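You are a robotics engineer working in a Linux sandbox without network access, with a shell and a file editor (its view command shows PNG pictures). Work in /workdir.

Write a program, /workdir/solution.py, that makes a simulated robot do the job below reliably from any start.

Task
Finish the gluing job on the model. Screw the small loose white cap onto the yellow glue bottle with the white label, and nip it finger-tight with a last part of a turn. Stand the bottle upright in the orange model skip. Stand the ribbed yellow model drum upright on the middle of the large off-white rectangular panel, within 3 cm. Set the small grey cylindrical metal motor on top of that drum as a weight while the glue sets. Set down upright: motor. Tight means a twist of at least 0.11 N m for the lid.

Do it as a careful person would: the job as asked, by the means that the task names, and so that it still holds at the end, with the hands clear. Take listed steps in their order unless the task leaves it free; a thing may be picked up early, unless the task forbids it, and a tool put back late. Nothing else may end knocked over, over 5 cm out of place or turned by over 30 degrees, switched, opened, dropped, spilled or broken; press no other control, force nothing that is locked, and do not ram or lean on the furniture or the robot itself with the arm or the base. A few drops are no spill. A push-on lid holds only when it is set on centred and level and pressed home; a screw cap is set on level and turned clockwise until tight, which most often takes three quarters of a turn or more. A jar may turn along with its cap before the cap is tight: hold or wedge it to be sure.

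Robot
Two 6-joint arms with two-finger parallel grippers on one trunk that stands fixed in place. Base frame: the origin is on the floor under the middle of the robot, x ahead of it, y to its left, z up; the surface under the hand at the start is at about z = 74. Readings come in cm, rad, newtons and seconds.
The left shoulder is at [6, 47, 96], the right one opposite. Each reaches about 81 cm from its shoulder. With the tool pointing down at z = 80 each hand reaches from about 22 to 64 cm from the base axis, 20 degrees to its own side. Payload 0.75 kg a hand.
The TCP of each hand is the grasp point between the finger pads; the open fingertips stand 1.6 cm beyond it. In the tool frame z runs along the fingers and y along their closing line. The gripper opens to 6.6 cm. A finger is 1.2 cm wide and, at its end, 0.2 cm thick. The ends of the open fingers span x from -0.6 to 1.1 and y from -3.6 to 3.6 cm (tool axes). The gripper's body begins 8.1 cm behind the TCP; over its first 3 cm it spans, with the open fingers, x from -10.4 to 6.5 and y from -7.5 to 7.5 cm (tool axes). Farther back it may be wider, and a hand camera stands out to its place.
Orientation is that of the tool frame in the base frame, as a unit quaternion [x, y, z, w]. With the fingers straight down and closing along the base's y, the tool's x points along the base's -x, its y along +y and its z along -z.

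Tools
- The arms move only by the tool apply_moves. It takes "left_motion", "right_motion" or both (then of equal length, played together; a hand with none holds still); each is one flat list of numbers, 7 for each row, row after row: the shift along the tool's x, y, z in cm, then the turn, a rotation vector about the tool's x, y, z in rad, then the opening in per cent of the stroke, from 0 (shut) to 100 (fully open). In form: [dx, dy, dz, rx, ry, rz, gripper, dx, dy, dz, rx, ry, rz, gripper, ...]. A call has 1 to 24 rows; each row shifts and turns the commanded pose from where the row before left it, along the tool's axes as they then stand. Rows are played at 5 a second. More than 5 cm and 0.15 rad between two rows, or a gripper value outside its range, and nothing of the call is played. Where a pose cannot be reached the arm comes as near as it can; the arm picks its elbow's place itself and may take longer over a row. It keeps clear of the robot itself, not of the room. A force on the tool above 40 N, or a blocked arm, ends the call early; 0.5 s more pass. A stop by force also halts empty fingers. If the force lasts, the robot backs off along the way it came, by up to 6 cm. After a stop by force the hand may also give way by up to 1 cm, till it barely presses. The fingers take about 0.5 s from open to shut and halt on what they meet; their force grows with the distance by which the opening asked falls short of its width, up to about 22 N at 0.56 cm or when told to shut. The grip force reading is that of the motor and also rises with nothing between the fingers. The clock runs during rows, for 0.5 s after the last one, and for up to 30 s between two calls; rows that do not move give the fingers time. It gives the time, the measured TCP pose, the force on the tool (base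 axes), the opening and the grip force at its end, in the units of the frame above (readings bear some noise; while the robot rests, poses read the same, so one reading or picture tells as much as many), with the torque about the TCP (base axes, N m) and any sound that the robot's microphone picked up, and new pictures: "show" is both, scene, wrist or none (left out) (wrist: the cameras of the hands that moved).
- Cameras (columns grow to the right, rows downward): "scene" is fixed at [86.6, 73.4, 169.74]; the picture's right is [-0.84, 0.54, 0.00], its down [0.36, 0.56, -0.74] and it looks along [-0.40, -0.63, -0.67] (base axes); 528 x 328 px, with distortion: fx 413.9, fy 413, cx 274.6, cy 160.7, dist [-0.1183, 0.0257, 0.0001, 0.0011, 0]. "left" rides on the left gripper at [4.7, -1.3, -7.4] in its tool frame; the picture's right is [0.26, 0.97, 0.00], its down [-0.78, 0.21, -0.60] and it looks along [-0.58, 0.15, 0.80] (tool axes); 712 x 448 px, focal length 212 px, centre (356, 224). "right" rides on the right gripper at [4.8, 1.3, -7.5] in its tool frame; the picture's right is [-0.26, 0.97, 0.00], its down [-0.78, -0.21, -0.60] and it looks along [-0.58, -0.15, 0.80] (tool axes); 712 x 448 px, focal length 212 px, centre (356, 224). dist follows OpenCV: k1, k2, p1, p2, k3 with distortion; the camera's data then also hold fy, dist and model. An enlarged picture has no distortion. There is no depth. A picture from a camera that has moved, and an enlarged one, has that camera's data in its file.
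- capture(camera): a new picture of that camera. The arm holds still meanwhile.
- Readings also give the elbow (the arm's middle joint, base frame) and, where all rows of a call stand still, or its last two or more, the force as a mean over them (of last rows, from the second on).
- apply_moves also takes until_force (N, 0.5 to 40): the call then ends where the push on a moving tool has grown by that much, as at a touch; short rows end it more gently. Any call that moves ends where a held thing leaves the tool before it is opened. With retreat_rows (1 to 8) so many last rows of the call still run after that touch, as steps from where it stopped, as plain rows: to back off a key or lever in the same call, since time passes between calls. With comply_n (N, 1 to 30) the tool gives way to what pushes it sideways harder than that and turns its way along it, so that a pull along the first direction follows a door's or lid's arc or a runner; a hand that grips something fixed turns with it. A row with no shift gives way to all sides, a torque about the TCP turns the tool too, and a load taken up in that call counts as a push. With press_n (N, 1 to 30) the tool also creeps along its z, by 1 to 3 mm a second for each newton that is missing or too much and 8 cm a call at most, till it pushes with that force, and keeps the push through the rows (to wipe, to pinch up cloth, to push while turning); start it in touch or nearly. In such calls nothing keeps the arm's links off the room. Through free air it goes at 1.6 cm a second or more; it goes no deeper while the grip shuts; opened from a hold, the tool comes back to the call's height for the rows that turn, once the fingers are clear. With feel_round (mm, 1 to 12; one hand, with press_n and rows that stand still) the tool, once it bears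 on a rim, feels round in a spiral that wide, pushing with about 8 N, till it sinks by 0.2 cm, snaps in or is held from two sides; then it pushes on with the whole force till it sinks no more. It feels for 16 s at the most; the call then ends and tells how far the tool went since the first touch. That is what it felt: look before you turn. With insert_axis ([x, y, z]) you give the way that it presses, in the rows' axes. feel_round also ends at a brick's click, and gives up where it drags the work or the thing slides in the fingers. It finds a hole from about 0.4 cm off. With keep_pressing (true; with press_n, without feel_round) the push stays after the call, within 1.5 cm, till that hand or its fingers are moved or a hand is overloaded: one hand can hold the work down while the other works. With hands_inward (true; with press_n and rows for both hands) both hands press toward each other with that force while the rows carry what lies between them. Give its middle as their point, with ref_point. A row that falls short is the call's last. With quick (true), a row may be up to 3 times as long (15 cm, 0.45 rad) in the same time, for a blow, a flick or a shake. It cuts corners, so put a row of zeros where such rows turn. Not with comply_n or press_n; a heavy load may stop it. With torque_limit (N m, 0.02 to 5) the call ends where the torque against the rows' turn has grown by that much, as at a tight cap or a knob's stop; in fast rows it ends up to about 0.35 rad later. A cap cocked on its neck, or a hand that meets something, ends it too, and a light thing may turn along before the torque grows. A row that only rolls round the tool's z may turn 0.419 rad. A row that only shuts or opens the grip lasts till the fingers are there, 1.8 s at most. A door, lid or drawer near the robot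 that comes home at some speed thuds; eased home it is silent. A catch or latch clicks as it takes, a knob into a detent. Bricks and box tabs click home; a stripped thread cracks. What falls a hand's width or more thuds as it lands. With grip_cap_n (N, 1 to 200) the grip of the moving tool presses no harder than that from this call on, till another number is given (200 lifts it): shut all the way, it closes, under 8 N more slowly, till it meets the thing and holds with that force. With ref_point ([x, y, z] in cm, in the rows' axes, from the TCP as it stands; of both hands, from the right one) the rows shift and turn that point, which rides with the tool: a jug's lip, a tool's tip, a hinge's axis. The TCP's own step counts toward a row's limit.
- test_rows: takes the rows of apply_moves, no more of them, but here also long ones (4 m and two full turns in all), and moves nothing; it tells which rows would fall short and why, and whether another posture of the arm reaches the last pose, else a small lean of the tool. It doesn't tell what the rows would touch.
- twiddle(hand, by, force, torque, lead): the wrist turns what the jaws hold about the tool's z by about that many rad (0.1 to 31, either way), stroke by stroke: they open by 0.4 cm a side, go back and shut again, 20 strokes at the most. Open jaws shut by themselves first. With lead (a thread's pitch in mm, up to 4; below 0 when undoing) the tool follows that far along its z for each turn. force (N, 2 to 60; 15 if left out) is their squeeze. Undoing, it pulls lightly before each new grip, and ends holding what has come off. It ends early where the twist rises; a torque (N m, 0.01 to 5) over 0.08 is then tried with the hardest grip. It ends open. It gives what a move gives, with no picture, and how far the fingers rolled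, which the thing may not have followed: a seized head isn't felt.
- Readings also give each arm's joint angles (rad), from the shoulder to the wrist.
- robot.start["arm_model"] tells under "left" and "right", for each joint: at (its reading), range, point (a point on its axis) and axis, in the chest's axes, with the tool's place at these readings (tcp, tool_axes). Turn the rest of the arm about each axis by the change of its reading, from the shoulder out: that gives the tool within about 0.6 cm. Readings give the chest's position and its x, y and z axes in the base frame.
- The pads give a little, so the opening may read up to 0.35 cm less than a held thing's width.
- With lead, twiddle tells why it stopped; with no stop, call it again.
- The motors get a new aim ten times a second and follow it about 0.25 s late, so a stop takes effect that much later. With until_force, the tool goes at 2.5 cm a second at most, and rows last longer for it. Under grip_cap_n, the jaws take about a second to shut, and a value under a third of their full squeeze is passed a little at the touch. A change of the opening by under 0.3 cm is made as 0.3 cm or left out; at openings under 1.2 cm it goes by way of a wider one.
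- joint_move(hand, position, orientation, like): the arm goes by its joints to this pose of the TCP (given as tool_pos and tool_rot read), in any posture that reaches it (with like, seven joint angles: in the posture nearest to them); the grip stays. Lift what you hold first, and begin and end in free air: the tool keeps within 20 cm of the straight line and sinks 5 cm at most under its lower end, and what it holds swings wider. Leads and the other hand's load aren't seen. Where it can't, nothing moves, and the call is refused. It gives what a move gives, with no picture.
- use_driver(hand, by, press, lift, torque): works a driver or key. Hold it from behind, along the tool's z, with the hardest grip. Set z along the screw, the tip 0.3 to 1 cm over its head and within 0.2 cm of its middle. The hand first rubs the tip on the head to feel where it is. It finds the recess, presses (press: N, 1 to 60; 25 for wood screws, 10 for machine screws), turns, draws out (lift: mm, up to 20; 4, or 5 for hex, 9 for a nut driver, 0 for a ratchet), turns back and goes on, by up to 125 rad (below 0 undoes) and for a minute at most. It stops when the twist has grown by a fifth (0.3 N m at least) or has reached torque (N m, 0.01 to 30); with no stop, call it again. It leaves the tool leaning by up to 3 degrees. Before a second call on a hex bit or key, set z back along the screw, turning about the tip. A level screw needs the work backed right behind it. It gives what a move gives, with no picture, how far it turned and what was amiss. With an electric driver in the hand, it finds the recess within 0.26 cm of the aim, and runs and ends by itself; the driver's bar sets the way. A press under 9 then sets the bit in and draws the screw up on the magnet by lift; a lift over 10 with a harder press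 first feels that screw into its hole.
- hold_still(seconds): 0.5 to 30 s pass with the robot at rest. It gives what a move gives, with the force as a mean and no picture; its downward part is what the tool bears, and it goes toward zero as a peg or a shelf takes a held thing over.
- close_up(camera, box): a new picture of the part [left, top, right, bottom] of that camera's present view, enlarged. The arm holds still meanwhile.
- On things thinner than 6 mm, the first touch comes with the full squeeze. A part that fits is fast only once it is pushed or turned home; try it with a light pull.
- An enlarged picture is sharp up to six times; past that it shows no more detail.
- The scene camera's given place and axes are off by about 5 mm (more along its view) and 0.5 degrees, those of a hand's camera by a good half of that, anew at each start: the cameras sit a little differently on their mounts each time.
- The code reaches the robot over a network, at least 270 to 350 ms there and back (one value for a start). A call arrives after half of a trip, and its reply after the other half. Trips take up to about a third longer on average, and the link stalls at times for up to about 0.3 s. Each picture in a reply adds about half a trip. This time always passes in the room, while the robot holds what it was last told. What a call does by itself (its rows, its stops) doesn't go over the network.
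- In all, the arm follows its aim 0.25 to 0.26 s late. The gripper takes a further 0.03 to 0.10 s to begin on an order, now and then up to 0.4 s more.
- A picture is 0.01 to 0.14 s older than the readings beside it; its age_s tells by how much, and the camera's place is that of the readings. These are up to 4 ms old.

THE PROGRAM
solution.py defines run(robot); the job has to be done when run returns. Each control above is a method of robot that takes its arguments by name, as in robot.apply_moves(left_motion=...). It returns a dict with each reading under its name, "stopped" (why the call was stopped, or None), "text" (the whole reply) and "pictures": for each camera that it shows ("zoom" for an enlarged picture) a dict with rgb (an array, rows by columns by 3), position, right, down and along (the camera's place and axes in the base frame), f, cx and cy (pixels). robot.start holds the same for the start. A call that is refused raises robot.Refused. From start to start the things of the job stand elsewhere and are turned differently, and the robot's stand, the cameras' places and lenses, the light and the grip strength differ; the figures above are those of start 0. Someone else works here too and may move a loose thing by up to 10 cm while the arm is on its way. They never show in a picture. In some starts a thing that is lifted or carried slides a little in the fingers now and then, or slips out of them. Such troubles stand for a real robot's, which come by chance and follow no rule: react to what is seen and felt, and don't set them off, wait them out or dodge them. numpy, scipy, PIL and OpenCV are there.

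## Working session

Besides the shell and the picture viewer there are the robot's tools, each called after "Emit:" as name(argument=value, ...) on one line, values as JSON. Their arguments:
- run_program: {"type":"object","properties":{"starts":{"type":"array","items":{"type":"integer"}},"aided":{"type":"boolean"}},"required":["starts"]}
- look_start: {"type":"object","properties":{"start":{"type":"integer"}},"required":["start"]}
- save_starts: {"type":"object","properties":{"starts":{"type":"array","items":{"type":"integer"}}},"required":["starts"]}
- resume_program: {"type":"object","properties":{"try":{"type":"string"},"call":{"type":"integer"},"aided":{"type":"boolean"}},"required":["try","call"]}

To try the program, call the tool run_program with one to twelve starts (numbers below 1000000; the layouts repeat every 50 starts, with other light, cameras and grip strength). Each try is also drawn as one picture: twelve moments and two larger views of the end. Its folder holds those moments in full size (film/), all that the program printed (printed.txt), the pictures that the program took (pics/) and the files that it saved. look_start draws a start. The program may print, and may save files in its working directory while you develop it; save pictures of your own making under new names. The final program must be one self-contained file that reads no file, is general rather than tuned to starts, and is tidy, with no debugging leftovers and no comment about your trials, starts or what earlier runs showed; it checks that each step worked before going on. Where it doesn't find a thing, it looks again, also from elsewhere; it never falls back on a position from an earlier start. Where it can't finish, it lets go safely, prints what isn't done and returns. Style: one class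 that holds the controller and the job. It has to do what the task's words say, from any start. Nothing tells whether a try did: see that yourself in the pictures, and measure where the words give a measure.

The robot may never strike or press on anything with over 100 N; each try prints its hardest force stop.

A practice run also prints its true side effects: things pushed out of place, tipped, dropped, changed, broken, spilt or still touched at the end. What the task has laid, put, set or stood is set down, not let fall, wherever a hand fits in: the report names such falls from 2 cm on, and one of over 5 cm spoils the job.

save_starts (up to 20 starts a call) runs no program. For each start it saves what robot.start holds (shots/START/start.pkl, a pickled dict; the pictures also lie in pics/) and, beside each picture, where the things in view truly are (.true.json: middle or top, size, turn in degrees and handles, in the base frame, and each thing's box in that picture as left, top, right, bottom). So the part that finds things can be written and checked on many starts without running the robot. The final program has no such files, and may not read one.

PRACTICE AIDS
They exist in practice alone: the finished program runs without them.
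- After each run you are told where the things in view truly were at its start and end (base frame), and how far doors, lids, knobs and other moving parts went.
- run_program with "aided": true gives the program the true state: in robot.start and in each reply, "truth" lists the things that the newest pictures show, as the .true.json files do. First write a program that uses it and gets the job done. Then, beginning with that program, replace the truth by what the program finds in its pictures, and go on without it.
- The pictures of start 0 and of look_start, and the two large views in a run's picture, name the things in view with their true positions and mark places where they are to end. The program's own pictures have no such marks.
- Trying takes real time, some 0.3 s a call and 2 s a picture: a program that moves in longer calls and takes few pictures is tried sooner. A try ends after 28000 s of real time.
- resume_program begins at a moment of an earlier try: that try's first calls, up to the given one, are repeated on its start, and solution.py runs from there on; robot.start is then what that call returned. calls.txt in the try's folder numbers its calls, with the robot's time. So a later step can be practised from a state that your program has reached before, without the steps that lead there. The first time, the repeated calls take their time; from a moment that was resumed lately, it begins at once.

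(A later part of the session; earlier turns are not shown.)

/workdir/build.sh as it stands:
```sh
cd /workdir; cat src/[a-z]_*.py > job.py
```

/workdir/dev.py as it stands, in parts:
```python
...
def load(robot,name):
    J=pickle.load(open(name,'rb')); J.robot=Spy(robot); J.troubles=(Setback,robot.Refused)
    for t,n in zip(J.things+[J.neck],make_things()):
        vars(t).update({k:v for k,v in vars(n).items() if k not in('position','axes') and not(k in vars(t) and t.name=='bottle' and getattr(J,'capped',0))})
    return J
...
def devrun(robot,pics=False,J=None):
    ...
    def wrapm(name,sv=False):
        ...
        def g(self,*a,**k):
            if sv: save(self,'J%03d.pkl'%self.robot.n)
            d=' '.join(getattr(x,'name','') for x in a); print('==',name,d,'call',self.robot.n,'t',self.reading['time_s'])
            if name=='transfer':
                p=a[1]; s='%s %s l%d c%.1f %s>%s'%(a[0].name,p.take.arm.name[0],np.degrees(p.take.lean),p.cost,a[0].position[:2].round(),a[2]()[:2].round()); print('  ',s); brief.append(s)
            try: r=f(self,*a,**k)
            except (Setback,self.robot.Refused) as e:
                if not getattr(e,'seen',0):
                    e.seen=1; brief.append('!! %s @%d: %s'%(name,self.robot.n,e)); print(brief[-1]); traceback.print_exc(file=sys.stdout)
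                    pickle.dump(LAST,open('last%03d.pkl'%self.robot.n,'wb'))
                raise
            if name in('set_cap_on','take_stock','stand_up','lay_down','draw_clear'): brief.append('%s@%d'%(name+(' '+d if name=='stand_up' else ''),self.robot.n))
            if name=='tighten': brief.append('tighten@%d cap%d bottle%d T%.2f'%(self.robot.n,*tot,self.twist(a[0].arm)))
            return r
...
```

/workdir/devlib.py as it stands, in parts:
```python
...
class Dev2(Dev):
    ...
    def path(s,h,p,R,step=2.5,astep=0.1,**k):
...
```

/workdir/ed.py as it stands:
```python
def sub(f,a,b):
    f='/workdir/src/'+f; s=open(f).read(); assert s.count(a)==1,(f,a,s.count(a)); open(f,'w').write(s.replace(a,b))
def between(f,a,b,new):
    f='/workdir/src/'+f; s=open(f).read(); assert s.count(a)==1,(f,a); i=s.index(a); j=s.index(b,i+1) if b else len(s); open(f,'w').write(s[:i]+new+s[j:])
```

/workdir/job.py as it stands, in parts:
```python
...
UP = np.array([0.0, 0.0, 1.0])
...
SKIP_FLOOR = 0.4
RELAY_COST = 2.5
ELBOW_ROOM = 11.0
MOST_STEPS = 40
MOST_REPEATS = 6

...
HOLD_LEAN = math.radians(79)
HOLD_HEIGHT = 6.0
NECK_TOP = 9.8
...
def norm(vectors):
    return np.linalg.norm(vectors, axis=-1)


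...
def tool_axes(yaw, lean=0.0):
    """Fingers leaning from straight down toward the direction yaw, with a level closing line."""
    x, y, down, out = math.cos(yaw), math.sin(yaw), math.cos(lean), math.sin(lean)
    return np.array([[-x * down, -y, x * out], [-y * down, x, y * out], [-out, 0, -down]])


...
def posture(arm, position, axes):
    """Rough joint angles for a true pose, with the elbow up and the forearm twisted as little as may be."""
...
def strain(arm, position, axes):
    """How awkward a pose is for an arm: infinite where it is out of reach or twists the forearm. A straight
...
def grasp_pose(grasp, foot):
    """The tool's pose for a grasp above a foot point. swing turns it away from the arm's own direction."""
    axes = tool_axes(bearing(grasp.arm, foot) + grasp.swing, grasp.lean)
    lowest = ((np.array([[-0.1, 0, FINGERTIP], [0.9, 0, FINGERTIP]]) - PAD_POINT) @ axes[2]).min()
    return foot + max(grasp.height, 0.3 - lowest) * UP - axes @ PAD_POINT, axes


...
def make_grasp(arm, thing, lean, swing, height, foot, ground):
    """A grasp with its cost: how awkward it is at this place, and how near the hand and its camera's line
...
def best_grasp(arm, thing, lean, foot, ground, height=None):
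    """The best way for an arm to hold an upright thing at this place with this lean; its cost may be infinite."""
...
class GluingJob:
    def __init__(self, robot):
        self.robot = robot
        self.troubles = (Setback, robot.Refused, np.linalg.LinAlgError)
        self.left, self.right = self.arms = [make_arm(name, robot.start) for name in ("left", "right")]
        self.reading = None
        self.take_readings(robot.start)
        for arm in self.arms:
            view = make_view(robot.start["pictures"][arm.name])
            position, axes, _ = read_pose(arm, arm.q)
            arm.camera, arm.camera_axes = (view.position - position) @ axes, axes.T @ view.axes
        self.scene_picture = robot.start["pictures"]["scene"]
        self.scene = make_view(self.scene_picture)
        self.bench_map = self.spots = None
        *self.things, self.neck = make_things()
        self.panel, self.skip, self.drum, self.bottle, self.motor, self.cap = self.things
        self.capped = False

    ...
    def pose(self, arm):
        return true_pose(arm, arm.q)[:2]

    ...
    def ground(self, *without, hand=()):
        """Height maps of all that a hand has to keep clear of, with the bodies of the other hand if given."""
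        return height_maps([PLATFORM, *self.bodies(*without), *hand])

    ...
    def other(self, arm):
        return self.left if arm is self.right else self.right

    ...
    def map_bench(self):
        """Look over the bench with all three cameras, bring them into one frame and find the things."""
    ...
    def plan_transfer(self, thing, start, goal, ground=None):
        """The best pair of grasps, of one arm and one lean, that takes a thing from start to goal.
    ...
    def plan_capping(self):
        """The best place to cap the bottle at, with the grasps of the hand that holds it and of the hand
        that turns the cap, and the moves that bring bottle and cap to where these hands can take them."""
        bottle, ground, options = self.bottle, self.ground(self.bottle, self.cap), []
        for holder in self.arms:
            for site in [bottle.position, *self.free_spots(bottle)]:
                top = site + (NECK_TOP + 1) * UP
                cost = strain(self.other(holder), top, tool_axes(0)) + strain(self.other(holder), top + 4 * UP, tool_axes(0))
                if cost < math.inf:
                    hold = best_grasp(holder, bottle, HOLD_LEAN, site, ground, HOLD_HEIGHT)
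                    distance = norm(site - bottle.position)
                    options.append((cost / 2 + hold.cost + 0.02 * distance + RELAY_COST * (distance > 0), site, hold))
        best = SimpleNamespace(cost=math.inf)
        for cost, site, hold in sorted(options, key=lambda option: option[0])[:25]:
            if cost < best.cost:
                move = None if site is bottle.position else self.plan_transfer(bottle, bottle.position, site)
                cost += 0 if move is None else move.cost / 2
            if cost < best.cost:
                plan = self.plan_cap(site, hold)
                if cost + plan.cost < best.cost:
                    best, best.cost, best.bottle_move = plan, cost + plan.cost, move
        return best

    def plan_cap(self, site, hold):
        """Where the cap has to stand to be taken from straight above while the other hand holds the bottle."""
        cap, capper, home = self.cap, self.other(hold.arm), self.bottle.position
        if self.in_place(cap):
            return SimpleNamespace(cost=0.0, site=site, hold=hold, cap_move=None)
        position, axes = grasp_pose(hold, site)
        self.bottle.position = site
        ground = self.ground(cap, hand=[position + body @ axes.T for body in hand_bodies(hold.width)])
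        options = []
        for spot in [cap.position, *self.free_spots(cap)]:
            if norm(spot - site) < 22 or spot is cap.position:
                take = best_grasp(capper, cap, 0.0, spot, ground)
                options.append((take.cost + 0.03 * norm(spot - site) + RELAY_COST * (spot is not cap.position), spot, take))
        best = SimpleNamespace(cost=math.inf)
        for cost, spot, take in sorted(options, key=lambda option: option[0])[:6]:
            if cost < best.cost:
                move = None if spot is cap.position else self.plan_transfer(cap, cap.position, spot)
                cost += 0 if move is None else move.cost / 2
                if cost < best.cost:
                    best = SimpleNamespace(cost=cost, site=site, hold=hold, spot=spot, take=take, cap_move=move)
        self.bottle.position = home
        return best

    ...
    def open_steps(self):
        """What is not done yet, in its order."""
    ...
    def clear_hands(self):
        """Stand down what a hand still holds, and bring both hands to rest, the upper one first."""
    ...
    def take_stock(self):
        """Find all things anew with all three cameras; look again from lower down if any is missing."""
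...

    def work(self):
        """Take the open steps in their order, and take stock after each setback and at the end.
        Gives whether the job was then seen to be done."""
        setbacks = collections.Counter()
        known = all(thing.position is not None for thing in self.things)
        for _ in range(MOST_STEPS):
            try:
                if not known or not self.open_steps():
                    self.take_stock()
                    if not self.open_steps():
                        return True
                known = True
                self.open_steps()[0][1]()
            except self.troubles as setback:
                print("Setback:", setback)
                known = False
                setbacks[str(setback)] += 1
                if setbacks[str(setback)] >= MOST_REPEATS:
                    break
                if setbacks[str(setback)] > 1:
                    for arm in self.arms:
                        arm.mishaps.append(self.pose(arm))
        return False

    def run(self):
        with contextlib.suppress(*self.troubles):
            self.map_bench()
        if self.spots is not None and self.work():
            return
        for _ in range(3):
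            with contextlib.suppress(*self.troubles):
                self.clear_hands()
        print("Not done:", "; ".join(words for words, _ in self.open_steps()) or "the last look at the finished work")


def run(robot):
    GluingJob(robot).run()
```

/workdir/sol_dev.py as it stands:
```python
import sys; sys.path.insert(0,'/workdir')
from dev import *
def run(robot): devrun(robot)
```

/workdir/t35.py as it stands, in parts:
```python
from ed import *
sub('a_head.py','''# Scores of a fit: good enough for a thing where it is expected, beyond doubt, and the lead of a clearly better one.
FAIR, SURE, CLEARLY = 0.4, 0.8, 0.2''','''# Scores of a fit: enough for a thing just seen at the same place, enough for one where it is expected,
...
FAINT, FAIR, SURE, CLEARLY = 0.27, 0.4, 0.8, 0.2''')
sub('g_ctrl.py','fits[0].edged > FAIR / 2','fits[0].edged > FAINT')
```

Emit:
run_program(starts=[167,179,180,183,189,200,201,203,204,205], aided=true)

```text
start 167: the program ran to its end; ended at 454 s after 273 calls; force stops 0; side effects: none; picture: runs/075_start167/film.png
truly, at the start (base frame, cm): glue bottle middle [45.9, -2.5, 78.9], turned 87.0 degrees; model skip middle [63.0, -24.5, 76.3], turned 0.0 degrees; yellow model drum middle [41.8, -19.2, 77.1], turned 127.0 degrees; spare floor panel middle [41.6, 14.3, 74.4], turned -25.0 degrees; drive motor middle [33.4, -13.3, 76.8], turned 163.0 degrees; lid middle [54.0, -3.0, 74.8], turned -90.0 degrees
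truly, at the end (base frame, cm): glue bottle middle [63.0, -24.4, 79.3], turned 47.0 degrees; model skip middle [63.0, -24.5, 76.3], turned 0.0 degrees; yellow model drum middle [41.8, 14.0, 77.9], turned 160.0 degrees; spare floor panel middle [41.6, 14.3, 74.4], turned -25.0 degrees; drive motor middle [41.9, 14.1, 83.9], turned -174.0 degrees; near cab door middle [32.5, -79.5, 89.9], turned to 0.0 degrees (shut 0.0, open 80.0); stray screw middle [56.4, 29.3, 74.2], turned -111.0 degrees; stray screw middle [58.2, -30.7, 74.2], turned -106.0 degrees; lid middle [63.0, -24.4, 83.7], turned -33.0 degrees
truly, parts that move: near cab door turns from 0 (shut) to 80 (open) degrees: 0 at the start, 0 to 0 on the way, 0 at the end
bottle r l10 c1.0 [45. -2.]>[40. -4.] | cap r l28 c3.1 [54. -3.]>[ 48. -12.] | set_cap_on@102 | tighten@140 cap-269 bottle-8 T0.52 | bottle r l20 c1.1 [40. -4.]>[ 62. -24.] | drum r l10 c0.9 [ 41. -19.]>[36.  4.] | drum l l0 c0.0 [36.  5.]>[41. 15.] | motor l l35 c1.8 [ 33. -13.]>[41. 15.] | take_stock@273
open: []

start 179: the program ran to its end; ended at 423 s after 248 calls; force stops 0; side effects: none; picture: runs/075_start179/film.png
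truly, at the start (base frame, cm): glue bottle middle [45.3, -10.8, 78.9], turned -131.0 degrees; model skip middle [58.0, -19.5, 76.3], turned 0.0 degrees; yellow model drum middle [31.3, -13.0, 77.1], turned 116.0 degrees; spare floor panel middle [36.0, 15.5, 74.4], turned 32.0 degrees; drive motor middle [37.3, -2.7, 76.8], turned -173.0 degrees; lid middle [49.0, 2.0, 74.8], turned -90.0 degrees; stray screw middle [54.1, -38.1, 74.2], turned 20.0 degrees; spare wheel middle [57.0, -44.5, 75.1], turned -90.0 degrees; model timber middle [63.5, -33.8, 74.7], turned -85.0 degrees; model timber middle [66.0, -27.5, 74.7], turned -104.0 degrees; model timber middle [65.0, -36.0, 74.7], turned -86.0 degrees; paint brush middle [66.4, 9.1, 74.5], turned 5.0 degrees; cup of nuts middle [70.5, -18.5, 77.0], turned -90.0 degrees
truly, at the end (base frame, cm): glue bottle middle [57.8, -19.4, 79.3], turned -129.0 degrees; model skip middle [58.0, -19.5, 76.3], turned 0.0 degrees; yellow model drum middle [36.5, 14.7, 77.9], turned 122.0 degrees; spare floor panel middle [36.0, 15.5, 74.4], turned 31.0 degrees; drive motor middle [36.5, 14.8, 83.9], turned -162.0 degrees; near cab door middle [27.5, -74.5, 89.9], turned to 0.0 degrees (shut 0.0, open 80.0); stray screw middle [53.2, -25.7, 74.2], turned -106.0 degrees; spare wheel middle [57.0, -44.5, 75.1], turned -90.0 degrees; far cab door middle [44.9, -74.5, 89.9], turned to 0.0 degrees (shut 0.0, open 80.0); loading ramp middle [57.0, 47.7, 74.6], turned -90.0 degrees; lid middle [57.8, -19.4, 83.7], turned -157.0 degrees; truck front wheels middle [36.2, -76.5, 78.3], turned to -0.0 degrees (shut 0.0, open 360.0)
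truly, parts that move: near cab door turns from 0 (shut) to 80 (open) degrees: 0 at the start, 0 to 0 on the way, 0 at the end; far cab door turns from 0 (shut) to 80 (open) degrees: 0 at the start, 0 to 0 on the way, 0 at the end; truck front wheels turns from 0 (shut) to 360 (open) degrees: -0 at the start, -0 to -0 on the way, -0 at the end
bottle r l0 c0.1 [ 45. -11.]>[30. -2.] | cap r l28 c2.5 [49.  2.]>[ 44. -10.] | set_cap_on@104 | tighten@139 cap-337 bottle0 T0.53 | bottle r l10 c1.2 [30. -2.]>[ 58. -20.] | drum l l28 c2.4 [ 31. -13.]>[36. 15.] | motor l l10 c0.9 [37. -3.]>[36. 15.] | take_stock@248
open: []

start 180: the program ran to its end; ended at 460 s after 276 calls; force stops 0; side effects: none; picture: runs/075_start180/film.png
truly, at the start (base frame, cm): glue bottle middle [51.0, -10.4, 78.9], turned -16.0 degrees; model skip middle [63.0, -19.5, 76.3], turned 0.0 degrees; yellow model drum middle [42.7, -10.0, 77.1], turned -168.0 degrees; spare floor panel middle [49.3, 15.8, 74.4], turned 77.0 degrees; drive motor middle [33.7, 7.2, 76.8], turned 178.0 degrees; lid middle [54.0, 2.0, 74.8], turned -90.0 degrees
truly, at the end (base frame, cm): glue bottle middle [63.3, -19.6, 79.3], turned -14.0 degrees; model skip middle [63.0, -19.5, 76.3], turned 0.0 degrees; yellow model drum middle [49.7, 15.7, 77.9], turned -122.0 degrees; spare floor panel middle [49.3, 15.8, 74.4], turned 77.0 degrees; drive motor middle [49.8, 15.6, 83.9], turned -162.0 degrees; near cab door middle [32.5, -74.5, 89.9], turned to 0.0 degrees (shut 0.0, open 80.0); far cab door middle [49.9, -74.5, 89.9], turned to 0.0 degrees (shut 0.0, open 80.0); stray screw middle [58.2, -25.7, 74.2], turned -106.0 degrees
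truly, parts that move: near cab door turns from 0 (shut) to 80 (open) degrees: 0 at the start, 0 to 0 on the way, 0 at the end; far cab door turns from 0 (shut) to 80 (open) degrees: 0 at the start, 0 to 0 on the way, 0 at the end; drill switch turns from 0 (shut) to 24 (open) degrees: -0 at the start, -0 to -0 on the way, -0 at the end
bottle r l10 c0.6 [ 50. -10.]>[ 36. -12.] | bottle r l0 c0.1 [ 36. -12.]>[ 36. -12.] | bottle r l0 c0.0 [ 36. -12.]>[ 36. -12.] | cap r l42 c3.2 [53.  2.]>[ 44. -20.] | set_cap_on@138 | tighten@172 cap-287 bottle0 T0.60 | bottle r l28 c1.5 [ 36. -12.]>[ 62. -19.] | drum l l35 c2.9 [ 42. -10.]>[49. 16.] | motor l l0 c0.0 [33.  8.]>[49. 16.] | take_stock@276
open: []

start 183: the program ran to its end; ended at 440 s after 265 calls; force stops 0; side effects: none; picture: runs/075_start183/film.png
truly, at the start (base frame, cm): glue bottle middle [47.6, -3.0, 78.9], turned 3.0 degrees; model skip middle [58.0, -14.5, 76.3], turned 0.0 degrees; yellow model drum middle [40.5, -14.5, 77.1], turned 112.0 degrees; spare floor panel middle [45.0, 22.3, 74.4], turned -92.0 degrees; drive motor middle [34.7, 13.8, 76.8], turned -102.0 degrees; lid middle [49.0, 7.0, 74.8], turned -90.0 degrees; paint brush middle [66.4, 14.1, 74.5], turned 5.0 degrees; yellow duster middle [67.3, 0.6, 74.0], its own corners [[57.3, 11.0, 74.1], [56.7, -8.8, 74.1], [76.6, -9.4, 74.2], [77.2, 10.3, 74.1]], 100% lying open; model timber middle [63.5, -28.8, 74.7], turned -85.0 degrees; spare wheel middle [57.0, -39.5, 75.1], turned -90.0 degrees; model timber middle [66.0, -22.5, 74.7], turned -104.0 degrees
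truly, at the end (base frame, cm): glue bottle middle [58.0, -14.3, 79.3], turned -11.0 degrees; model skip middle [58.0, -14.5, 76.3], turned 0.0 degrees; yellow model drum middle [45.1, 22.1, 77.9], turned 159.0 degrees; spare floor panel middle [45.0, 22.3, 74.4], turned -92.0 degrees; drive motor middle [45.2, 22.2, 83.9], turned -85.0 degrees; near cab door middle [27.5, -69.5, 89.9], turned to 0.0 degrees (shut 0.0, open 80.0); far cab door middle [44.9, -69.5, 89.9], turned to 0.0 degrees (shut 0.0, open 80.0); stray screw middle [51.4, 39.3, 74.2], turned -111.0 degrees; stray screw middle [54.1, -33.1, 74.2], turned 20.0 degrees; truck front wheels middle [36.2, -71.5, 78.3], turned to -0.0 degrees (shut 0.0, open 360.0); model truck middle [36.2, -90.7, 88.5], turned -90.0 degrees; spare wheel middle [57.0, -39.5, 75.1], turned -90.0 degrees; stray screw middle [53.0, 20.5, 74.2], turned -35.0 degrees; green battery middle [58.0, -50.0, 75.0], turned -86.0 degrees; stray screw middle [53.2, -20.7, 74.2], turned -106.0 degrees; loading ramp middle [57.0, 52.7, 74.6], turned -90.0 degrees
truly, parts that move: truck front wheels turns from 0 (shut) to 360 (open) degrees: -0 at the start, -0 to -0 on the way, -0 at the end; near cab door turns from 0 (shut) to 80 (open) degrees: 0 at the start, 0 to 0 on the way, 0 at the end; far cab door turns from 0 (shut) to 80 (open) degrees: 0 at the start, 0 to 0 on the way, 0 at the end
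bottle r l20 c1.0 [48. -3.]>[36.  6.] | cap l l10 c1.1 [49.  7.]>[32. 22.] | set_cap_on@107 | tighten@137 cap-269 bottle0 T0.53 | bottle r l20 c1.1 [36.  6.]>[ 58. -15.] | drum r l0 c0.2 [ 41. -15.]>[32.  2.] | drum l l0 c0.0 [32.  2.]>[45. 22.] | motor l l0 c0.0 [35. 14.]>[45. 22.] | take_stock@265
open: []

start 189: the program ran to its end; ended at 421 s after 238 calls; force stops 0; side effects: none; picture: runs/075_start189/film.png
truly, at the start (base frame, cm): glue bottle middle [41.5, -6.7, 78.9], turned -96.0 degrees; model skip middle [58.0, -19.5, 76.3], turned 0.0 degrees; yellow model drum middle [44.3, -25.3, 77.1], turned 36.0 degrees; spare floor panel middle [39.7, 16.5, 74.4], turned -45.0 degrees; drive motor middle [27.7, -10.4, 76.8], turned 167.0 degrees; lid middle [49.0, 2.0, 74.8], turned -90.0 degrees; paint brush middle [66.4, 9.1, 74.5], turned 5.0 degrees; yellow duster middle [67.3, -4.4, 74.0], its own corners [[57.3, 6.0, 74.1], [56.7, -13.8, 74.1], [76.6, -14.4, 74.2], [77.2, 5.3, 74.1]], 100% lying open; paint stirrer middle [69.1, 13.4, 74.4], turned -10.0 degrees
truly, at the end (base frame, cm): glue bottle middle [57.8, -19.4, 79.3], turned -119.0 degrees; model skip middle [58.0, -19.5, 76.3], turned 0.0 degrees; yellow model drum middle [40.1, 16.4, 77.9], turned 88.0 degrees; spare floor panel middle [39.7, 16.5, 74.4], turned -45.0 degrees; drive motor middle [40.1, 16.3, 83.9], turned -135.0 degrees; near cab door middle [27.5, -74.5, 89.9], turned to 0.0 degrees (shut 0.0, open 80.0); stray screw middle [51.4, 34.3, 74.2], turned -111.0 degrees; far cab door middle [44.9, -74.5, 89.9], turned to 0.0 degrees (shut 0.0, open 80.0); spare wheel middle [57.0, -44.5, 75.1], turned -90.0 degrees; stray screw middle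 [53.2, -25.7, 74.2], turned -106.0 degrees; loading ramp middle [57.0, 47.7, 74.6], turned -90.0 degrees; lid middle [57.8, -19.4, 83.7], turned -33.0 degrees; truck front wheels middle [36.2, -76.5, 78.3], turned to -0.0 degrees (shut 0.0, open 360.0); model truck middle [36.2, -95.7, 88.5], turned -90.0 degrees; green battery middle [58.0, -55.0, 75.0], turned -86.0 degrees
truly, parts that move: near cab door turns from 0 (shut) to 80 (open) degrees: 0 at the start, 0 to 0 on the way, 0 at the end; far cab door turns from 0 (shut) to 80 (open) degrees: 0 at the start, 0 to 0 on the way, 0 at the end; truck front wheels turns from 0 (shut) to 360 (open) degrees: -0 at the start, -0 to -0 on the way, -0 at the end
cap r l28 c5.6 [49.  3.]>[ 36. -14.] | set_cap_on@80 | tighten@109 cap-271 bottle0 T0.45 | bottle r l10 c0.6 [41. -6.]>[ 58. -19.] | drum r l0 c0.0 [ 44. -25.]>[32.  0.] | drum l l0 c0.0 [32.  0.]>[40. 17.] | motor l l20 c1.6 [ 27. -10.]>[40. 17.] | take_stock@238
open: []

start 200: the program ran to its end; ended at 415 s after 235 calls; force stops 0; side effects: none; picture: runs/075_start200/film.png
truly, at the start (base frame, cm): glue bottle middle [37.6, -4.4, 78.9], turned -98.0 degrees; model skip middle [58.0, -19.5, 76.3], turned 0.0 degrees; yellow model drum middle [49.9, -6.7, 77.1], turned -100.0 degrees; spare floor panel middle [42.2, 15.5, 74.4], turned -7.0 degrees; drive motor middle [31.9, 3.3, 76.8], turned -26.0 degrees; lid middle [49.0, 2.0, 74.8], turned -90.0 degrees; model timber middle [63.5, -33.8, 74.7], turned -85.0 degrees; model timber middle [66.0, -27.5, 74.7], turned -104.0 degrees; spare wheel middle [57.0, -44.5, 75.1], turned -90.0 degrees; cup of nuts middle [70.5, -18.5, 77.0], turned -90.0 degrees; model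 timber middle [65.0, -36.0, 74.7], turned -86.0 degrees; yellow duster middle [67.3, -4.4, 74.0], its own corners [[57.3, 6.0, 74.1], [56.7, -13.8, 74.1], [76.6, -14.4, 74.2], [77.2, 5.3, 74.1]], 100% lying open; paint brush middle [66.4, 9.1, 74.5], turned 5.0 degrees
truly, at the end (base frame, cm): glue bottle middle [58.0, -19.4, 79.3], turned -123.0 degrees; model skip middle [58.0, -19.5, 76.3], turned 0.0 degrees; yellow model drum middle [42.4, 14.6, 77.9], turned -14.0 degrees; spare floor panel middle [42.2, 15.5, 74.4], turned -7.0 degrees; drive motor middle [42.5, 14.5, 83.9], turned -8.0 degrees; near cab door middle [27.5, -74.5, 89.9], turned to 0.0 degrees (shut 0.0, open 80.0); stray screw middle [51.4, 34.3, 74.2], turned -111.0 degrees; far cab door middle [44.9, -74.5, 89.9], turned to 0.0 degrees (shut 0.0, open 80.0); spare wheel middle [57.0, -44.5, 75.1], turned -90.0 degrees; stray screw middle [53.2, -25.7, 74.2], turned -106.0 degrees; lid middle [58.0, -19.4, 83.7], turned 71.0 degrees; loading ramp middle [57.0, 47.7, 74.6], turned -90.0 degrees; truck front wheels middle [36.2, -76.5, 78.3], turned to -0.0 degrees (shut 0.0, open 360.0); green battery middle [58.0, -55.0, 75.0], turned -86.0 degrees; model truck middle [36.2, -95.7, 88.5], turned -90.0 degrees
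truly, parts that move: near cab door turns from 0 (shut) to 80 (open) degrees: 0 at the start, 0 to 0 on the way, 0 at the end; far cab door turns from 0 (shut) to 80 (open) degrees: 0 at the start, 0 to 0 on the way, 0 at the end; truck front wheels turns from 0 (shut) to 360 (open) degrees: -0 at the start, -0 to -0 on the way, -0 at the end
bottle r l0 c0.0 [37. -4.]>[30. -2.] | cap l l20 c1.5 [48.  3.]>[40.  6.] | set_cap_on@101 | tighten@132 cap-271 bottle0 T0.56 | bottle r l10 c0.6 [30. -2.]>[ 57. -19.] | drum l l42 c3.2 [49. -6.]>[42. 16.] | motor l l0 c0.0 [31.  4.]>[42. 16.] | take_stock@235
open: []

start 201: the program ran to its end; ended at 478 s after 273 calls; force stops 0; side effects: none; picture: runs/075_start201/film.png
truly, at the start (base frame, cm): glue bottle middle [40.7, -6.3, 78.9], turned -88.0 degrees; model skip middle [58.0, -19.5, 76.3], turned 0.0 degrees; yellow model drum middle [29.2, -15.1, 77.1], turned 136.0 degrees; spare floor panel middle [39.3, 16.4, 74.4], turned -36.0 degrees; drive motor middle [47.0, -7.2, 76.8], turned -50.0 degrees; lid middle [49.0, 2.0, 74.8], turned -90.0 degrees; model timber middle [63.5, -33.8, 74.7], turned -85.0 degrees; model timber middle [66.0, -27.5, 74.7], turned -104.0 degrees; spare wheel middle [57.0, -44.5, 75.1], turned -90.0 degrees; model timber middle [65.0, -36.0, 74.7], turned -86.0 degrees; cup of nuts middle [70.5, -18.5, 77.0], turned -90.0 degrees
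truly, at the end (base frame, cm): glue bottle middle [57.9, -19.4, 79.3], turned -98.0 degrees; model skip middle [58.0, -19.5, 76.3], turned 0.0 degrees; yellow model drum middle [39.4, 16.2, 77.9], turned 168.0 degrees; spare floor panel middle [39.3, 16.4, 74.4], turned -36.0 degrees; drive motor middle [39.6, 16.0, 83.9], turned -48.0 degrees; near cab door middle [27.5, -74.5, 89.9], turned to 0.0 degrees (shut 0.0, open 80.0); stray screw middle [51.4, 34.3, 74.2], turned -111.0 degrees; stray screw middle [53.2, -25.7, 74.2], turned -106.0 degrees; spare wheel middle [57.0, -44.5, 75.1], turned -90.0 degrees; far cab door middle [44.9, -74.5, 89.9], turned to 0.0 degrees (shut 0.0, open 80.0); loading ramp middle [57.0, 47.7, 74.6], turned -90.0 degrees; lid middle [57.9, -19.4, 83.7], turned -108.0 degrees; truck front wheels middle [36.2, -76.5, 78.3], turned to -0.0 degrees (shut 0.0, open 360.0); green battery middle [58.0, -55.0, 75.0], turned -86.0 degrees
truly, parts that move: near cab door turns from 0 (shut) to 80 (open) degrees: 0 at the start, 0 to 0 on the way, 0 at the end; far cab door turns from 0 (shut) to 80 (open) degrees: 0 at the start, 0 to 0 on the way, 0 at the end; truck front wheels turns from 0 (shut) to 360 (open) degrees: -0 at the start, -0 to -0 on the way, -0 at the end
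bottle r l0 c0.1 [41. -6.]>[36. -6.] | cap r l28 c4.3 [49.  2.]>[ 44. -14.] | set_cap_on@103 | tighten@139 cap-286 bottle-3 T0.49 | bottle r l20 c1.0 [36. -6.]>[ 58. -19.] | drum r l0 c0.1 [ 29. -15.]>[32.  0.] | drum l l0 c0.0 [32.  1.]>[39. 16.] | motor l l35 c3.0 [47. -7.]>[39. 16.] | take_stock@273
open: []

start 203: the program ran to its end; ended at 461 s after 266 calls; force stops 0; side effects: none; picture: runs/075_start203/film.png
truly, at the start (base frame, cm): glue bottle middle [39.7, -16.7, 78.9], turned -26.0 degrees; model skip middle [50.1, -16.8, 76.3], turned 12.0 degrees; yellow model drum middle [45.5, -28.3, 77.1], turned 31.0 degrees; spare floor panel middle [45.3, 24.5, 74.4], turned -180.0 degrees; drive motor middle [35.9, 10.4, 76.8], turned -97.0 degrees; lid middle [49.0, 2.0, 74.8], turned -90.0 degrees; spare wheel middle [57.0, -44.5, 75.1], turned -90.0 degrees; model timber middle [63.5, -33.8, 74.7], turned -85.0 degrees; model timber middle [66.0, -27.5, 74.7], turned -104.0 degrees; model timber middle [65.0, -36.0, 74.7], turned -86.0 degrees
truly, at the end (base frame, cm): glue bottle middle [50.0, -16.7, 79.3], turned -33.0 degrees; model skip middle [50.1, -16.8, 76.3], turned 12.0 degrees; yellow model drum middle [45.7, 24.3, 77.9], turned 98.0 degrees; spare floor panel middle [45.3, 24.5, 74.4], turned -180.0 degrees; drive motor middle [45.6, 24.3, 83.9], turned -65.0 degrees; near cab door middle [27.5, -74.5, 89.9], turned to 0.0 degrees (shut 0.0, open 80.0); stray screw middle [51.4, 34.3, 74.2], turned -111.0 degrees; lid middle [50.0, -16.7, 83.7], turned -9.0 degrees; far cab door middle [44.9, -74.5, 89.9], turned to 0.0 degrees (shut 0.0, open 80.0); spare wheel middle [57.0, -44.5, 75.1], turned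 -90.0 degrees; loading ramp middle [57.0, 47.7, 74.6], turned -90.0 degrees; truck front wheels middle [36.2, -76.5, 78.3], turned to -0.0 degrees (shut 0.0, open 360.0); model truck middle [36.2, -95.7, 88.5], turned -90.0 degrees; green battery middle [58.0, -55.0, 75.0], turned -86.0 degrees
truly, parts that move: near cab door turns from 0 (shut) to 80 (open) degrees: 0 at the start, 0 to 0 on the way, 0 at the end; far cab door turns from 0 (shut) to 80 (open) degrees: 0 at the start, 0 to 0 on the way, 0 at the end; truck front wheels turns from 0 (shut) to 360 (open) degrees: -0 at the start, -0 to -0 on the way, -0 at the end
cap r l28 c2.6 [49.  2.]>[ 32. -26.] | set_cap_on@84 | tighten@114 cap-271 bottle0 T0.41 | bottle r l0 c0.0 [ 40. -16.]>[ 50. -17.] | drum r l0 c0.0 [ 45. -28.]>[32.  0.] | drum l l0 c0.0 [32.  0.]>[45. 25.] | motor l l0 c0.0 [36. 11.]>[46. 25.] | !! pick_up @196: the motor has been moved | take_stock@218 | motor l l0 c0.0 [30.  5.]>[46. 25.] | take_stock@266
open: []

start 204: the program ran to its end; ended at 369 s after 222 calls; force stops 0; side effects: none; picture: runs/075_start204/film.png
truly, at the start (base frame, cm): glue bottle middle [44.5, -6.7, 78.9], turned -143.0 degrees; model skip middle [58.0, -14.5, 76.3], turned 0.0 degrees; yellow model drum middle [34.2, -14.2, 77.1], turned -84.0 degrees; spare floor panel middle [35.8, 13.9, 74.4], turned 0.0 degrees; drive motor middle [29.8, 3.0, 76.8], turned -177.0 degrees; lid middle [49.0, 7.0, 74.8], turned -90.0 degrees; model timber middle [63.5, -28.8, 74.7], turned -85.0 degrees; model timber middle [66.0, -22.5, 74.7], turned -104.0 degrees; spare wheel middle [57.0, -39.5, 75.1], turned -90.0 degrees; model timber middle [65.0, -31.0, 74.7], turned -86.0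 degrees; cup of nuts middle [70.5, -13.5, 77.0], turned -90.0 degrees; stray screw middle [53.0, 20.5, 74.2], turned -35.0 degrees; yellow duster middle [67.3, 0.6, 74.0], its own corners [[57.3, 11.0, 74.1], [56.7, -8.8, 74.1], [76.6, -9.4, 74.2], [77.2, 10.3, 74.1]], 100% lying open; model pallet middle [67.5, -40.5, 74.5], turned -99.0 degrees; green battery middle [58.0, -50.0, 75.0], turned -86.0 degrees
truly, at the end (base frame, cm): glue bottle middle [58.1, -14.4, 79.3], turned -158.0 degrees; model skip middle [58.0, -14.5, 76.3], turned 0.0 degrees; yellow model drum middle [35.7, 14.0, 77.9], turned -128.0 degrees; spare floor panel middle [35.8, 13.9, 74.4], turned 0.0 degrees; drive motor middle [35.7, 14.0, 83.9], turned -162.0 degrees; near cab door middle [27.5, -69.5, 89.9], turned to 0.0 degrees (shut 0.0, open 80.0); far cab door middle [44.9, -69.5, 89.9], turned to 0.0 degrees (shut 0.0, open 80.0); truck front wheels middle [36.2, -71.5, 78.3], turned to -0.0 degrees (shut 0.0, open 360.0); model truck middle [36.2, -90.7, 88.5], turned -90.0 degrees; stray screw middle [54.1, -33.1, 74.2], turned 20.0 degrees; spare wheel middle [57.0, -39.5, 75.1], turned -90.0 degrees; stray screw middle [53.0, 20.5, 74.2], turned -35.0 degrees; loading ramp middle [57.0, 52.7, 74.6], turned -90.0 degrees; green battery middle [58.0, -50.0, 75.0], turned -86.0 degrees; stray screw middle [53.2, -20.7, 74.2], turned -106.0 degrees
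truly, parts that move: far cab door turns from 0 (shut) to 80 (open) degrees: 0 at the start, 0 to 0 on the way, 0 at the end; truck front wheels turns from 0 (shut) to 360 (open) degrees: -0 at the start, -0 to -0 on the way, -0 at the end; near cab door turns from 0 (shut) to 80 (open) degrees: 0 at the start, 0 to 0 on the way, 0 at the end
cap r l35 c5.6 [49.  7.]>[ 46. -18.] | set_cap_on@82 | tighten@114 cap-270 bottle0 T0.41 | bottle r l20 c1.1 [45. -6.]>[ 58. -14.] | drum l l35 c2.9 [ 34. -14.]>[36. 14.] | motor l l0 c0.0 [30.  3.]>[36. 14.] | take_stock@222
open: []

start 205: the program ran to its end; ended at 443 s after 265 calls; force stops 0; side effects: none; picture: runs/075_start205/film.png
truly, at the start (base frame, cm): glue bottle middle [47.2, -13.7, 78.9], turned 155.0 degrees; model skip middle [58.0, -24.5, 76.3], turned 0.0 degrees; yellow model drum middle [44.1, -27.5, 77.1], turned -90.0 degrees; spare floor panel middle [41.5, 17.3, 74.4], turned 81.0 degrees; drive motor middle [32.8, -4.2, 76.8], turned -74.0 degrees; lid middle [49.0, -3.0, 74.8], turned -90.0 degrees; stray screw middle [53.0, 10.5, 74.2], turned -35.0 degrees; stray screw middle [53.2, -30.7, 74.2], turned -106.0 degrees; model timber middle [63.5, -38.8, 74.7], turned -85.0 degrees; model timber middle [66.0, -32.5, 74.7], turned -104.0 degrees; cup of nuts middle [70.5, -23.5, 77.0], turned -90.0 degrees; spare wheel middle [57.0, -49.5, 75.1], turned -90.0 degrees; model timber middle [65.0, -41.0, 74.7], turned -86.0 degrees; paint brush middle [66.4, 4.1, 74.5], turned 5.0 degrees; yellow duster middle [67.3, -9.4, 74.0], its own corners [[57.3, 1.0, 74.1], [56.7, -18.8, 74.1], [76.6, -19.4, 74.2], [77.2, 0.3, 74.1]], 100% lying open; paint stirrer middle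 [69.1, 8.4, 74.4], turned -10.0 degrees
truly, at the end (base frame, cm): glue bottle middle [58.1, -24.3, 79.3], turned 136.0 degrees; model skip middle [58.0, -24.5, 76.3], turned 0.0 degrees; yellow model drum middle [42.0, 17.1, 77.9], turned -39.0 degrees; spare floor panel middle [41.5, 17.3, 74.4], turned 81.0 degrees; drive motor middle [42.0, 17.0, 83.9], turned -52.0 degrees; stray screw middle [51.4, 29.3, 74.2], turned -111.0 degrees; stray screw middle [53.2, -30.7, 74.2], turned -106.0 degrees; lid middle [58.1, -24.3, 83.7], turned -125.0 degrees; near cab door middle [27.5, -79.5, 89.9], turned to 0.0 degrees (shut 0.0, open 80.0); loading ramp middle [57.0, 42.7, 74.6], turned -90.0 degrees; spare wheel middle [57.0, -49.5, 75.1], turned -90.0 degrees
truly, parts that move: near cab door turns from 0 (shut) to 80 (open) degrees: 0 at the start, 0 to 0 on the way, 0 at the end
bottle r l10 c0.5 [ 47. -14.]>[32.  2.] | cap r l20 c1.3 [49. -3.]>[ 30. -12.] | set_cap_on@102 | tighten@134 cap-263 bottle0 T0.64 | bottle r l10 c0.5 [32.  2.]>[ 57. -25.] | drum r l10 c0.6 [ 44. -28.]>[32.  4.] | drum l l0 c0.0 [32.  4.]>[41. 17.] | motor l l10 c0.6 [32. -5.]>[41. 17.] | take_stock@265
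open: []
```

```bash
cd /workdir; ls runs/075_start180/*.pkl runs/073_start185/*.pkl; cat > t37.py <<'E'
import sys,glob; sys.path.insert(0,'/workdir')
from dev import *
for d in ('runs/075_start180','runs/073_start185'):
  for f in sorted(glob.glob(d+'/J*.pkl'))[:4]:
    J=pickle.load(open(f,'rb'))
    if J.capped: continue
    p=J.plan_capping()
    print(f,'bottle',J.bottle.position,'site',p.site,'cost %.2f'%p.cost,'hold',p.hold.arm.name,'%.2f swing %.0f'%(p.hold.cost,np.degrees(p.hold.swing)),'move',p.bottle_move is not None,'cap',J.cap.position,getattr(p,'spot',None))
    g=J.ground(J.bottle,J.cap)
    for site in (p.site,J.bottle.position):
        h=make_grasp(p.hold.arm,J.bottle,HOLD_LEAN,p.hold.swing,HOLD_HEIGHT,site,g); pos,ax=grasp_pose(h,site)
        top=site+(NECK_TOP+1)*UP; o=J.other(p.hold.arm)
        print('    ',site,'hold cost %.2f'%h.cost,'strain %.2f'%strain(h.arm,pos,ax),posture(h.arm,pos,ax),'capper %.2f %.2f'%(strain(o,top,tool_axes(0)),strain(o,top+4*UP,tool_axes(0))),posture(o,top,tool_axes(0)))
E
python t37.py
```

```text
runs/073_start185/J022.pkl
runs/073_start185/J047.pkl
runs/073_start185/J064.pkl
runs/073_start185/J093.pkl
runs/073_start185/J174.pkl
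runs/073_start185/J198.pkl
runs/073_start185/J223.pkl
runs/073_start185/J246.pkl
runs/075_start180/J022.pkl
runs/075_start180/J042.pkl
runs/075_start180/J060.pkl
runs/075_start180/J078.pkl
runs/075_start180/J103.pkl
runs/075_start180/J184.pkl
runs/075_start180/J207.pkl
runs/075_start180/J232.pkl
runs/075_start180/J254.pkl
runs/075_start180/J022.pkl bottle [ 50.36 -10.27  74.  ] site [ 36. -12.  74.] cost 9.43 hold left 1.90 swing 0 move True cap [53.48  2.23 74.  ] [ 44. -20.  74.]
     [ 36. -12.  74.] hold cost 1.90 strain 0.00 [ 1.1   0.98  1.5  -0.01 -0.71  0.  ] capper 0.00 0.00 [0.85 0.52 1.55 0.   1.08 0.  ]
     [ 50.36 -10.27  74.  ] hold cost inf strain 0.45 [ 0.91  1.14  1.12 -0.   -0.49  0.  ] capper 3.41 inf [0.69 0.98 0.7  0.   1.46 0.  ]
runs/075_start180/J042.pkl bottle [ 36.21 -11.66  74.  ] site [ 36. -12.  74.] cost 8.91 hold left 1.90 swing 0 move True cap [53.48  2.23 74.  ] [ 44. -20.  74.]
     [ 36. -12.  74.] hold cost 1.90 strain 0.00 [ 1.1   0.98  1.5  -0.01 -0.71  0.  ] capper 0.00 0.00 [0.85 0.52 1.54 0.   1.08 0.  ]
     [ 36.21 -11.66  74.  ] hold cost inf strain 0.00 [ 1.09  0.97  1.51 -0.01 -0.72  0.  ] capper 0.00 0.00 [0.85 0.53 1.52 0.   1.09 0.  ]
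runs/075_start180/J060.pkl bottle [ 36.11 -11.86  74.  ] site [ 36. -12.  74.] cost 8.86 hold left 1.90 swing 0 move True cap [53.48  2.23 74.  ] [ 44. -20.  74.]
     [ 36. -12.  74.] hold cost 1.90 strain 0.00 [ 1.1   0.98  1.5  -0.01 -0.71  0.  ] capper 0.00 0.00 [0.85 0.52 1.54 0.   1.08 0.  ]
     [ 36.11 -11.86  74.  ] hold cost inf strain 0.00 [ 1.09  0.98  1.5  -0.01 -0.72  0.  ] capper 0.00 0.00 [0.85 0.53 1.53 0.   1.08 0.  ]
runs/075_start180/J078.pkl bottle [ 35.99 -11.86  74.  ] site [ 35.99 -11.86  74.  ] cost 6.37 hold left 1.90 swing 0 move False cap [53.48  2.23 74.  ] [ 44. -20.  74.]
     [ 35.99 -11.86  74.  ] hold cost 1.90 strain 0.00 [ 1.1   0.98  1.5  -0.01 -0.72  0.  ] capper 0.00 0.00 [0.85 0.53 1.53 0.   1.08 0.  ]
     [ 35.99 -11.86  74.  ] hold cost 1.90 strain 0.00 [ 1.1   0.98  1.5  -0.01 -0.72  0.  ] capper 0.00 0.00 [0.85 0.53 1.53 0.   1.08 0.  ]
runs/073_start185/J022.pkl bottle [40.59 -7.89 74.  ] site [36.  2. 74.] cost 10.23 hold left 0.33 swing -15 move True cap [54.01  1.99 74.  ] [ 36. -14.  74.]
     [36.  2. 74.] hold cost 0.33 strain 0.23 [ 0.82  0.79  2.02 -0.46 -1.03  0.  ] capper 2.20 2.20 [1.03 0.94 0.78 0.   1.43 0.  ]
     [40.59 -7.89 74.  ] hold cost inf strain 0.26 [ 0.89  0.96  1.54 -0.52 -0.72  0.  ] capper 0.00 0.00 [0.86 0.7  1.22 0.   1.22 0.  ]
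runs/073_start185/J047.pkl bottle [36.14  1.97 74.  ] site [42. -4. 74.] cost 11.81 hold left 2.25 swing -15 move True cap [54.01  1.99 74.  ] [ 36. -14.  74.]
     [42. -4. 74.] hold cost 2.25 strain 0.25 [ 0.83  0.91  1.66 -0.49 -0.8   0.  ] capper 0.69 0.69 [0.89 0.86 0.92 0.   1.36 0.  ]
     [36.14  1.97 74.  ] hold cost 0.33 strain 0.23 [ 0.82  0.79  2.02 -0.46 -1.03  0.  ] capper 2.38 inf [1.03 0.94 0.76 0.   1.44 0.  ]
runs/073_start185/J064.pkl bottle [41.99 -3.74 74.  ] site [41.99 -3.74 74.  ] cost 9.03 hold left 2.25 swing -15 move False cap [54.01  1.99 74.  ] [ 36. -14.  74.]
     [41.99 -3.74 74.  ] hold cost 2.25 strain 0.25 [ 0.83  0.91  1.67 -0.49 -0.8   0.  ] capper 0.84 0.84 [0.89 0.87 0.9  0.   1.37 0.  ]
     [41.99 -3.74 74.  ] hold cost 2.25 strain 0.25 [ 0.83  0.91  1.67 -0.49 -0.8   0.  ] capper 0.84 0.84 [0.89 0.87 0.9  0.   1.37 0.  ]
runs/073_start185/J093.pkl bottle [41.99 -3.74 74.  ] site [41.99 -3.74 74.  ] cost 3.53 hold left 2.25 swing -15 move False cap [ 36.1 -13.9  74. ] [ 36.1 -13.9  74. ]
     [41.99 -3.74 74.  ] hold cost 2.25 strain 0.25 [ 0.83  0.91  1.67 -0.49 -0.8   0.  ] capper 0.92 0.92 [0.89 0.87 0.89 0.   1.38 0.  ]
     [41.99 -3.74 74.  ] hold cost 2.25 strain 0.25 [ 0.83  0.91  1.67 -0.49 -0.8   0.  ] capper 0.92 0.92 [0.89 0.87 0.89 0.   1.38 0.  ]
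```

```bash
cd /workdir; python - <<'E'
from ed import *
sub('a_head.py','''RELAY_COST = 2.5
''','''RELAY_COST = 2.5
# How near to a planned spot a thing has to stand to count as being there.
NEARLY = 0.4
''')
sub('i_cap.py','''RELAY_COST * (distance > 0), site, hold))''','''RELAY_COST * (distance > NEARLY), site, hold))''')
sub('i_cap.py','''                move = None if site is bottle.position else self.plan_transfer(bottle, bottle.position, site)
''','''                move = self.plan_transfer(bottle, bottle.position, site) if norm(site - bottle.position) > NEARLY else None
''')
sub('i_cap.py','''            if norm(spot - site) < 22 or spot is cap.position:
                take = best_grasp(capper, cap, 0.0, spot, ground)
                options.append((take.cost + 0.03 * norm(spot - site) + RELAY_COST * (spot is not cap.position), spot, take))
''','''            elsewhere = norm(spot - cap.position) > NEARLY
            if norm(spot - site) < 22 or not elsewhere:
                take = best_grasp(capper, cap, 0.0, spot, ground)
                options.append((take.cost + 0.03 * norm(spot - site) + RELAY_COST * elsewhere, spot, take, elsewhere))
''')
sub('i_cap.py','''        for cost, spot, take in sorted(options, key=lambda option: option[0])[:6]:
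            if cost < best.cost:
                move = None if spot is cap.position else self.plan_transfer(cap, cap.position, spot)
''','''        for cost, spot, take, elsewhere in sorted(options, key=lambda option: option[0])[:6]:
            if cost < best.cost:
                move = self.plan_transfer(cap, cap.position, spot) if elsewhere else None
''')
E
sh build.sh; sed -i 's/    p=J.plan_capping()/    J.left.mishaps=J.right.mishaps=[]; p=J.plan_capping()/' t37.py; python t37.py | grep pkl; awk 'length>125' job.py; cat plansim.py | head -70
```

```text
runs/075_start180/J022.pkl bottle [ 50.36 -10.27  74.  ] site [ 36. -12.  74.] cost 9.43 hold left 1.90 swing 0 move True cap [53.48  2.23 74.  ] [ 44. -20.  74.]
runs/075_start180/J042.pkl bottle [ 36.21 -11.66  74.  ] site [ 36. -12.  74.] cost 8.91 hold left 1.90 swing 0 move True cap [53.48  2.23 74.  ] [ 44. -20.  74.]
runs/075_start180/J060.pkl bottle [ 36.11 -11.86  74.  ] site [ 36. -12.  74.] cost 6.36 hold left 1.90 swing 0 move False cap [53.48  2.23 74.  ] [ 44. -20.  74.]
runs/075_start180/J078.pkl bottle [ 35.99 -11.86  74.  ] site [ 36. -12.  74.] cost 6.37 hold left 1.90 swing 0 move False cap [53.48  2.23 74.  ] [ 44. -20.  74.]
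runs/073_start185/J022.pkl bottle [40.59 -7.89 74.  ] site [36.  2. 74.] cost 10.23 hold left 0.33 swing -15 move True cap [54.01  1.99 74.  ] [ 36. -14.  74.]
runs/073_start185/J047.pkl bottle [36.14  1.97 74.  ] site [42. -4. 74.] cost 11.81 hold left 2.25 swing -15 move True cap [54.01  1.99 74.  ] [ 36. -14.  74.]
runs/073_start185/J064.pkl bottle [41.99 -3.74 74.  ] site [42. -4. 74.] cost 8.89 hold left 2.25 swing -15 move False cap [54.01  1.99 74.  ] [ 36. -14.  74.]
runs/073_start185/J093.pkl bottle [41.99 -3.74 74.  ] site [42. -4. 74.] cost 3.38 hold left 2.25 swing -15 move False cap [ 36.1 -13.9  74. ] [ 36.1 -13.9  74. ]
import sys,pickle,importlib,numpy as np,colstat
job=importlib.import_module(sys.argv[1]); globals().update({k:v for k,v in vars(job).items() if not k.startswith('__')})
from dataset import get
import glob,os
G=job.GluingJob; log=[]
def elb(g,foot):
    p,a=grasp_pose(g,foot); return min(posture(g.arm,p,a)[2],posture(g.arm,np.r_[p[:2],max(p[2],89)],a)[2])
def transfer(self,thing,plan,goal,*n):
    e=min(elb(plan.take,thing.position),elb(plan.leave,goal())); log.append(('%s%s%d'%(thing.name[0],plan.take.arm.name[0].upper(),np.degrees(plan.take.lean)),e,plan.cost)); thing.position=goal()
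G.transfer=transfer
for n in('park','carry','set_cap_on','tighten','let_go'): setattr(G,n,lambda *a:None)
G.hold_bottle=lambda self,g: log.append(('H',elb(g,self.bottle.position),g.cost))
def pick(self,t,g):
    p=self.bottle.position+(NECK_TOP+1)*UP
    log.append(('P',min(elb(g,t.position),posture(g.arm,p+4*UP,tool_axes(0))[2]),g.cost))
G.pick_up=pick
allm=[];moves=0;seen=set()
for f in sorted(glob.glob('data/*.pkl'),key=lambda f:-int(os.path.basename(f)[:-4])):
    s=int(os.path.basename(f)[:-4])
    if s%50 in seen: continue
    seen.add(s%50)
    J,V,T=get(str(s)); J.__class__=G; J.capped=False; log.clear()
    from dev import NAMES
    for t in J.things:
        x=T[NAMES[t.name]]; t.position=on_bench(x['centre']); t.axes=turn([0,0,np.radians(x['yaw'])*(not t.round)])
    try:
        for i in range(14):
            st=J.open_steps()
            if not st: break
            st[0][1]()
    except job.Setback as e: log.append((str(e),0,0))
    m=min(x[1] for x in log); allm+=[x[1] for x in log]; moves+=len(log)
    print(s%50,' '.join('%s%s'%(n,'(%.2f)'%e if e<0.8 else '') for n,e,c in log),'OPEN' if J.open_steps() else '',flush=True)
print('moves',moves,'below .6/.7/.8',[(np.array(allm)<x).sum() for x in(.6,.7,.8)])
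```

```bash
cd /workdir; python - <<'E'
from ed import *
between('j_main.py','    def work(self):','def run(robot):','''    def work(self):
        """Take the open steps in their order, and take stock after each setback and at the end.
        Gives whether the job was then seen to be done."""
        setbacks, known = collections.Counter(), False
        for _ in range(MOST_STEPS):
            try:
                if self.spots is None:
                    self.map_bench()
                    known = all(thing.position is not None for thing in self.things)
                if not known or not self.open_steps():
                    self.take_stock()
                    if not self.open_steps():
                        return True
                known = True
                self.open_steps()[0][1]()
            except self.troubles as setback:
                print("Setback:", setback)
                known = False
                setbacks[str(setback)] += 1
                if setbacks[str(setback)] >= MOST_REPEATS:
                    break
                if setbacks[str(setback)] > 1:
                    for arm in self.arms:
                        arm.mishaps.append(self.pose(arm))
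        return False

    def run(self):
        if self.work():
            return
        for _ in range(3):
            with contextlib.suppress(*self.troubles):
                self.clear_hands()
        print("Not done:", "; ".join(words for words, _ in self.open_steps()) or "the last look at the finished work")


''')
sub('g_ctrl.py','(Setback, robot.Refused, np.linalg.LinAlgError)','(Setback, robot.Refused, ValueError, cv2.error)')
E
sh build.sh; tail -42 job.py; python -c "import numpy as np; print(issubclass(np.linalg.LinAlgError,ValueError))"; sed -i 's/except (Setback,self.robot.Refused) as e:/except Exception as e:/' dev.py; cp sol_dev.py solution.py
```

```text
            close = self.hand_views(LOOKOUT_Z - 7)
            lost = self.survey(views + close) and self.survey(close)
            if lost:
                raise Setback("not found: " + ", ".join(thing.name for thing in lost))

    def work(self):
        """Take the open steps in their order, and take stock after each setback and at the end.
        Gives whether the job was then seen to be done."""
        setbacks, known = collections.Counter(), False
        for _ in range(MOST_STEPS):
            try:
                if self.spots is None:
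                    self.map_bench()
                    known = all(thing.position is not None for thing in self.things)
                if not known or not self.open_steps():
                    self.take_stock()
                    if not self.open_steps():
                        return True
                known = True
                self.open_steps()[0][1]()
            except self.troubles as setback:
                print("Setback:", setback)
                known = False
                setbacks[str(setback)] += 1
                if setbacks[str(setback)] >= MOST_REPEATS:
                    break
                if setbacks[str(setback)] > 1:
                    for arm in self.arms:
                        arm.mishaps.append(self.pose(arm))
        return False

    def run(self):
        if self.work():
            return
        for _ in range(3):
            with contextlib.suppress(*self.troubles):
                self.clear_hands()
        print("Not done:", "; ".join(words for words, _ in self.open_steps()) or "the last look at the finished work")


def run(robot):
    GluingJob(robot).run()
True
```

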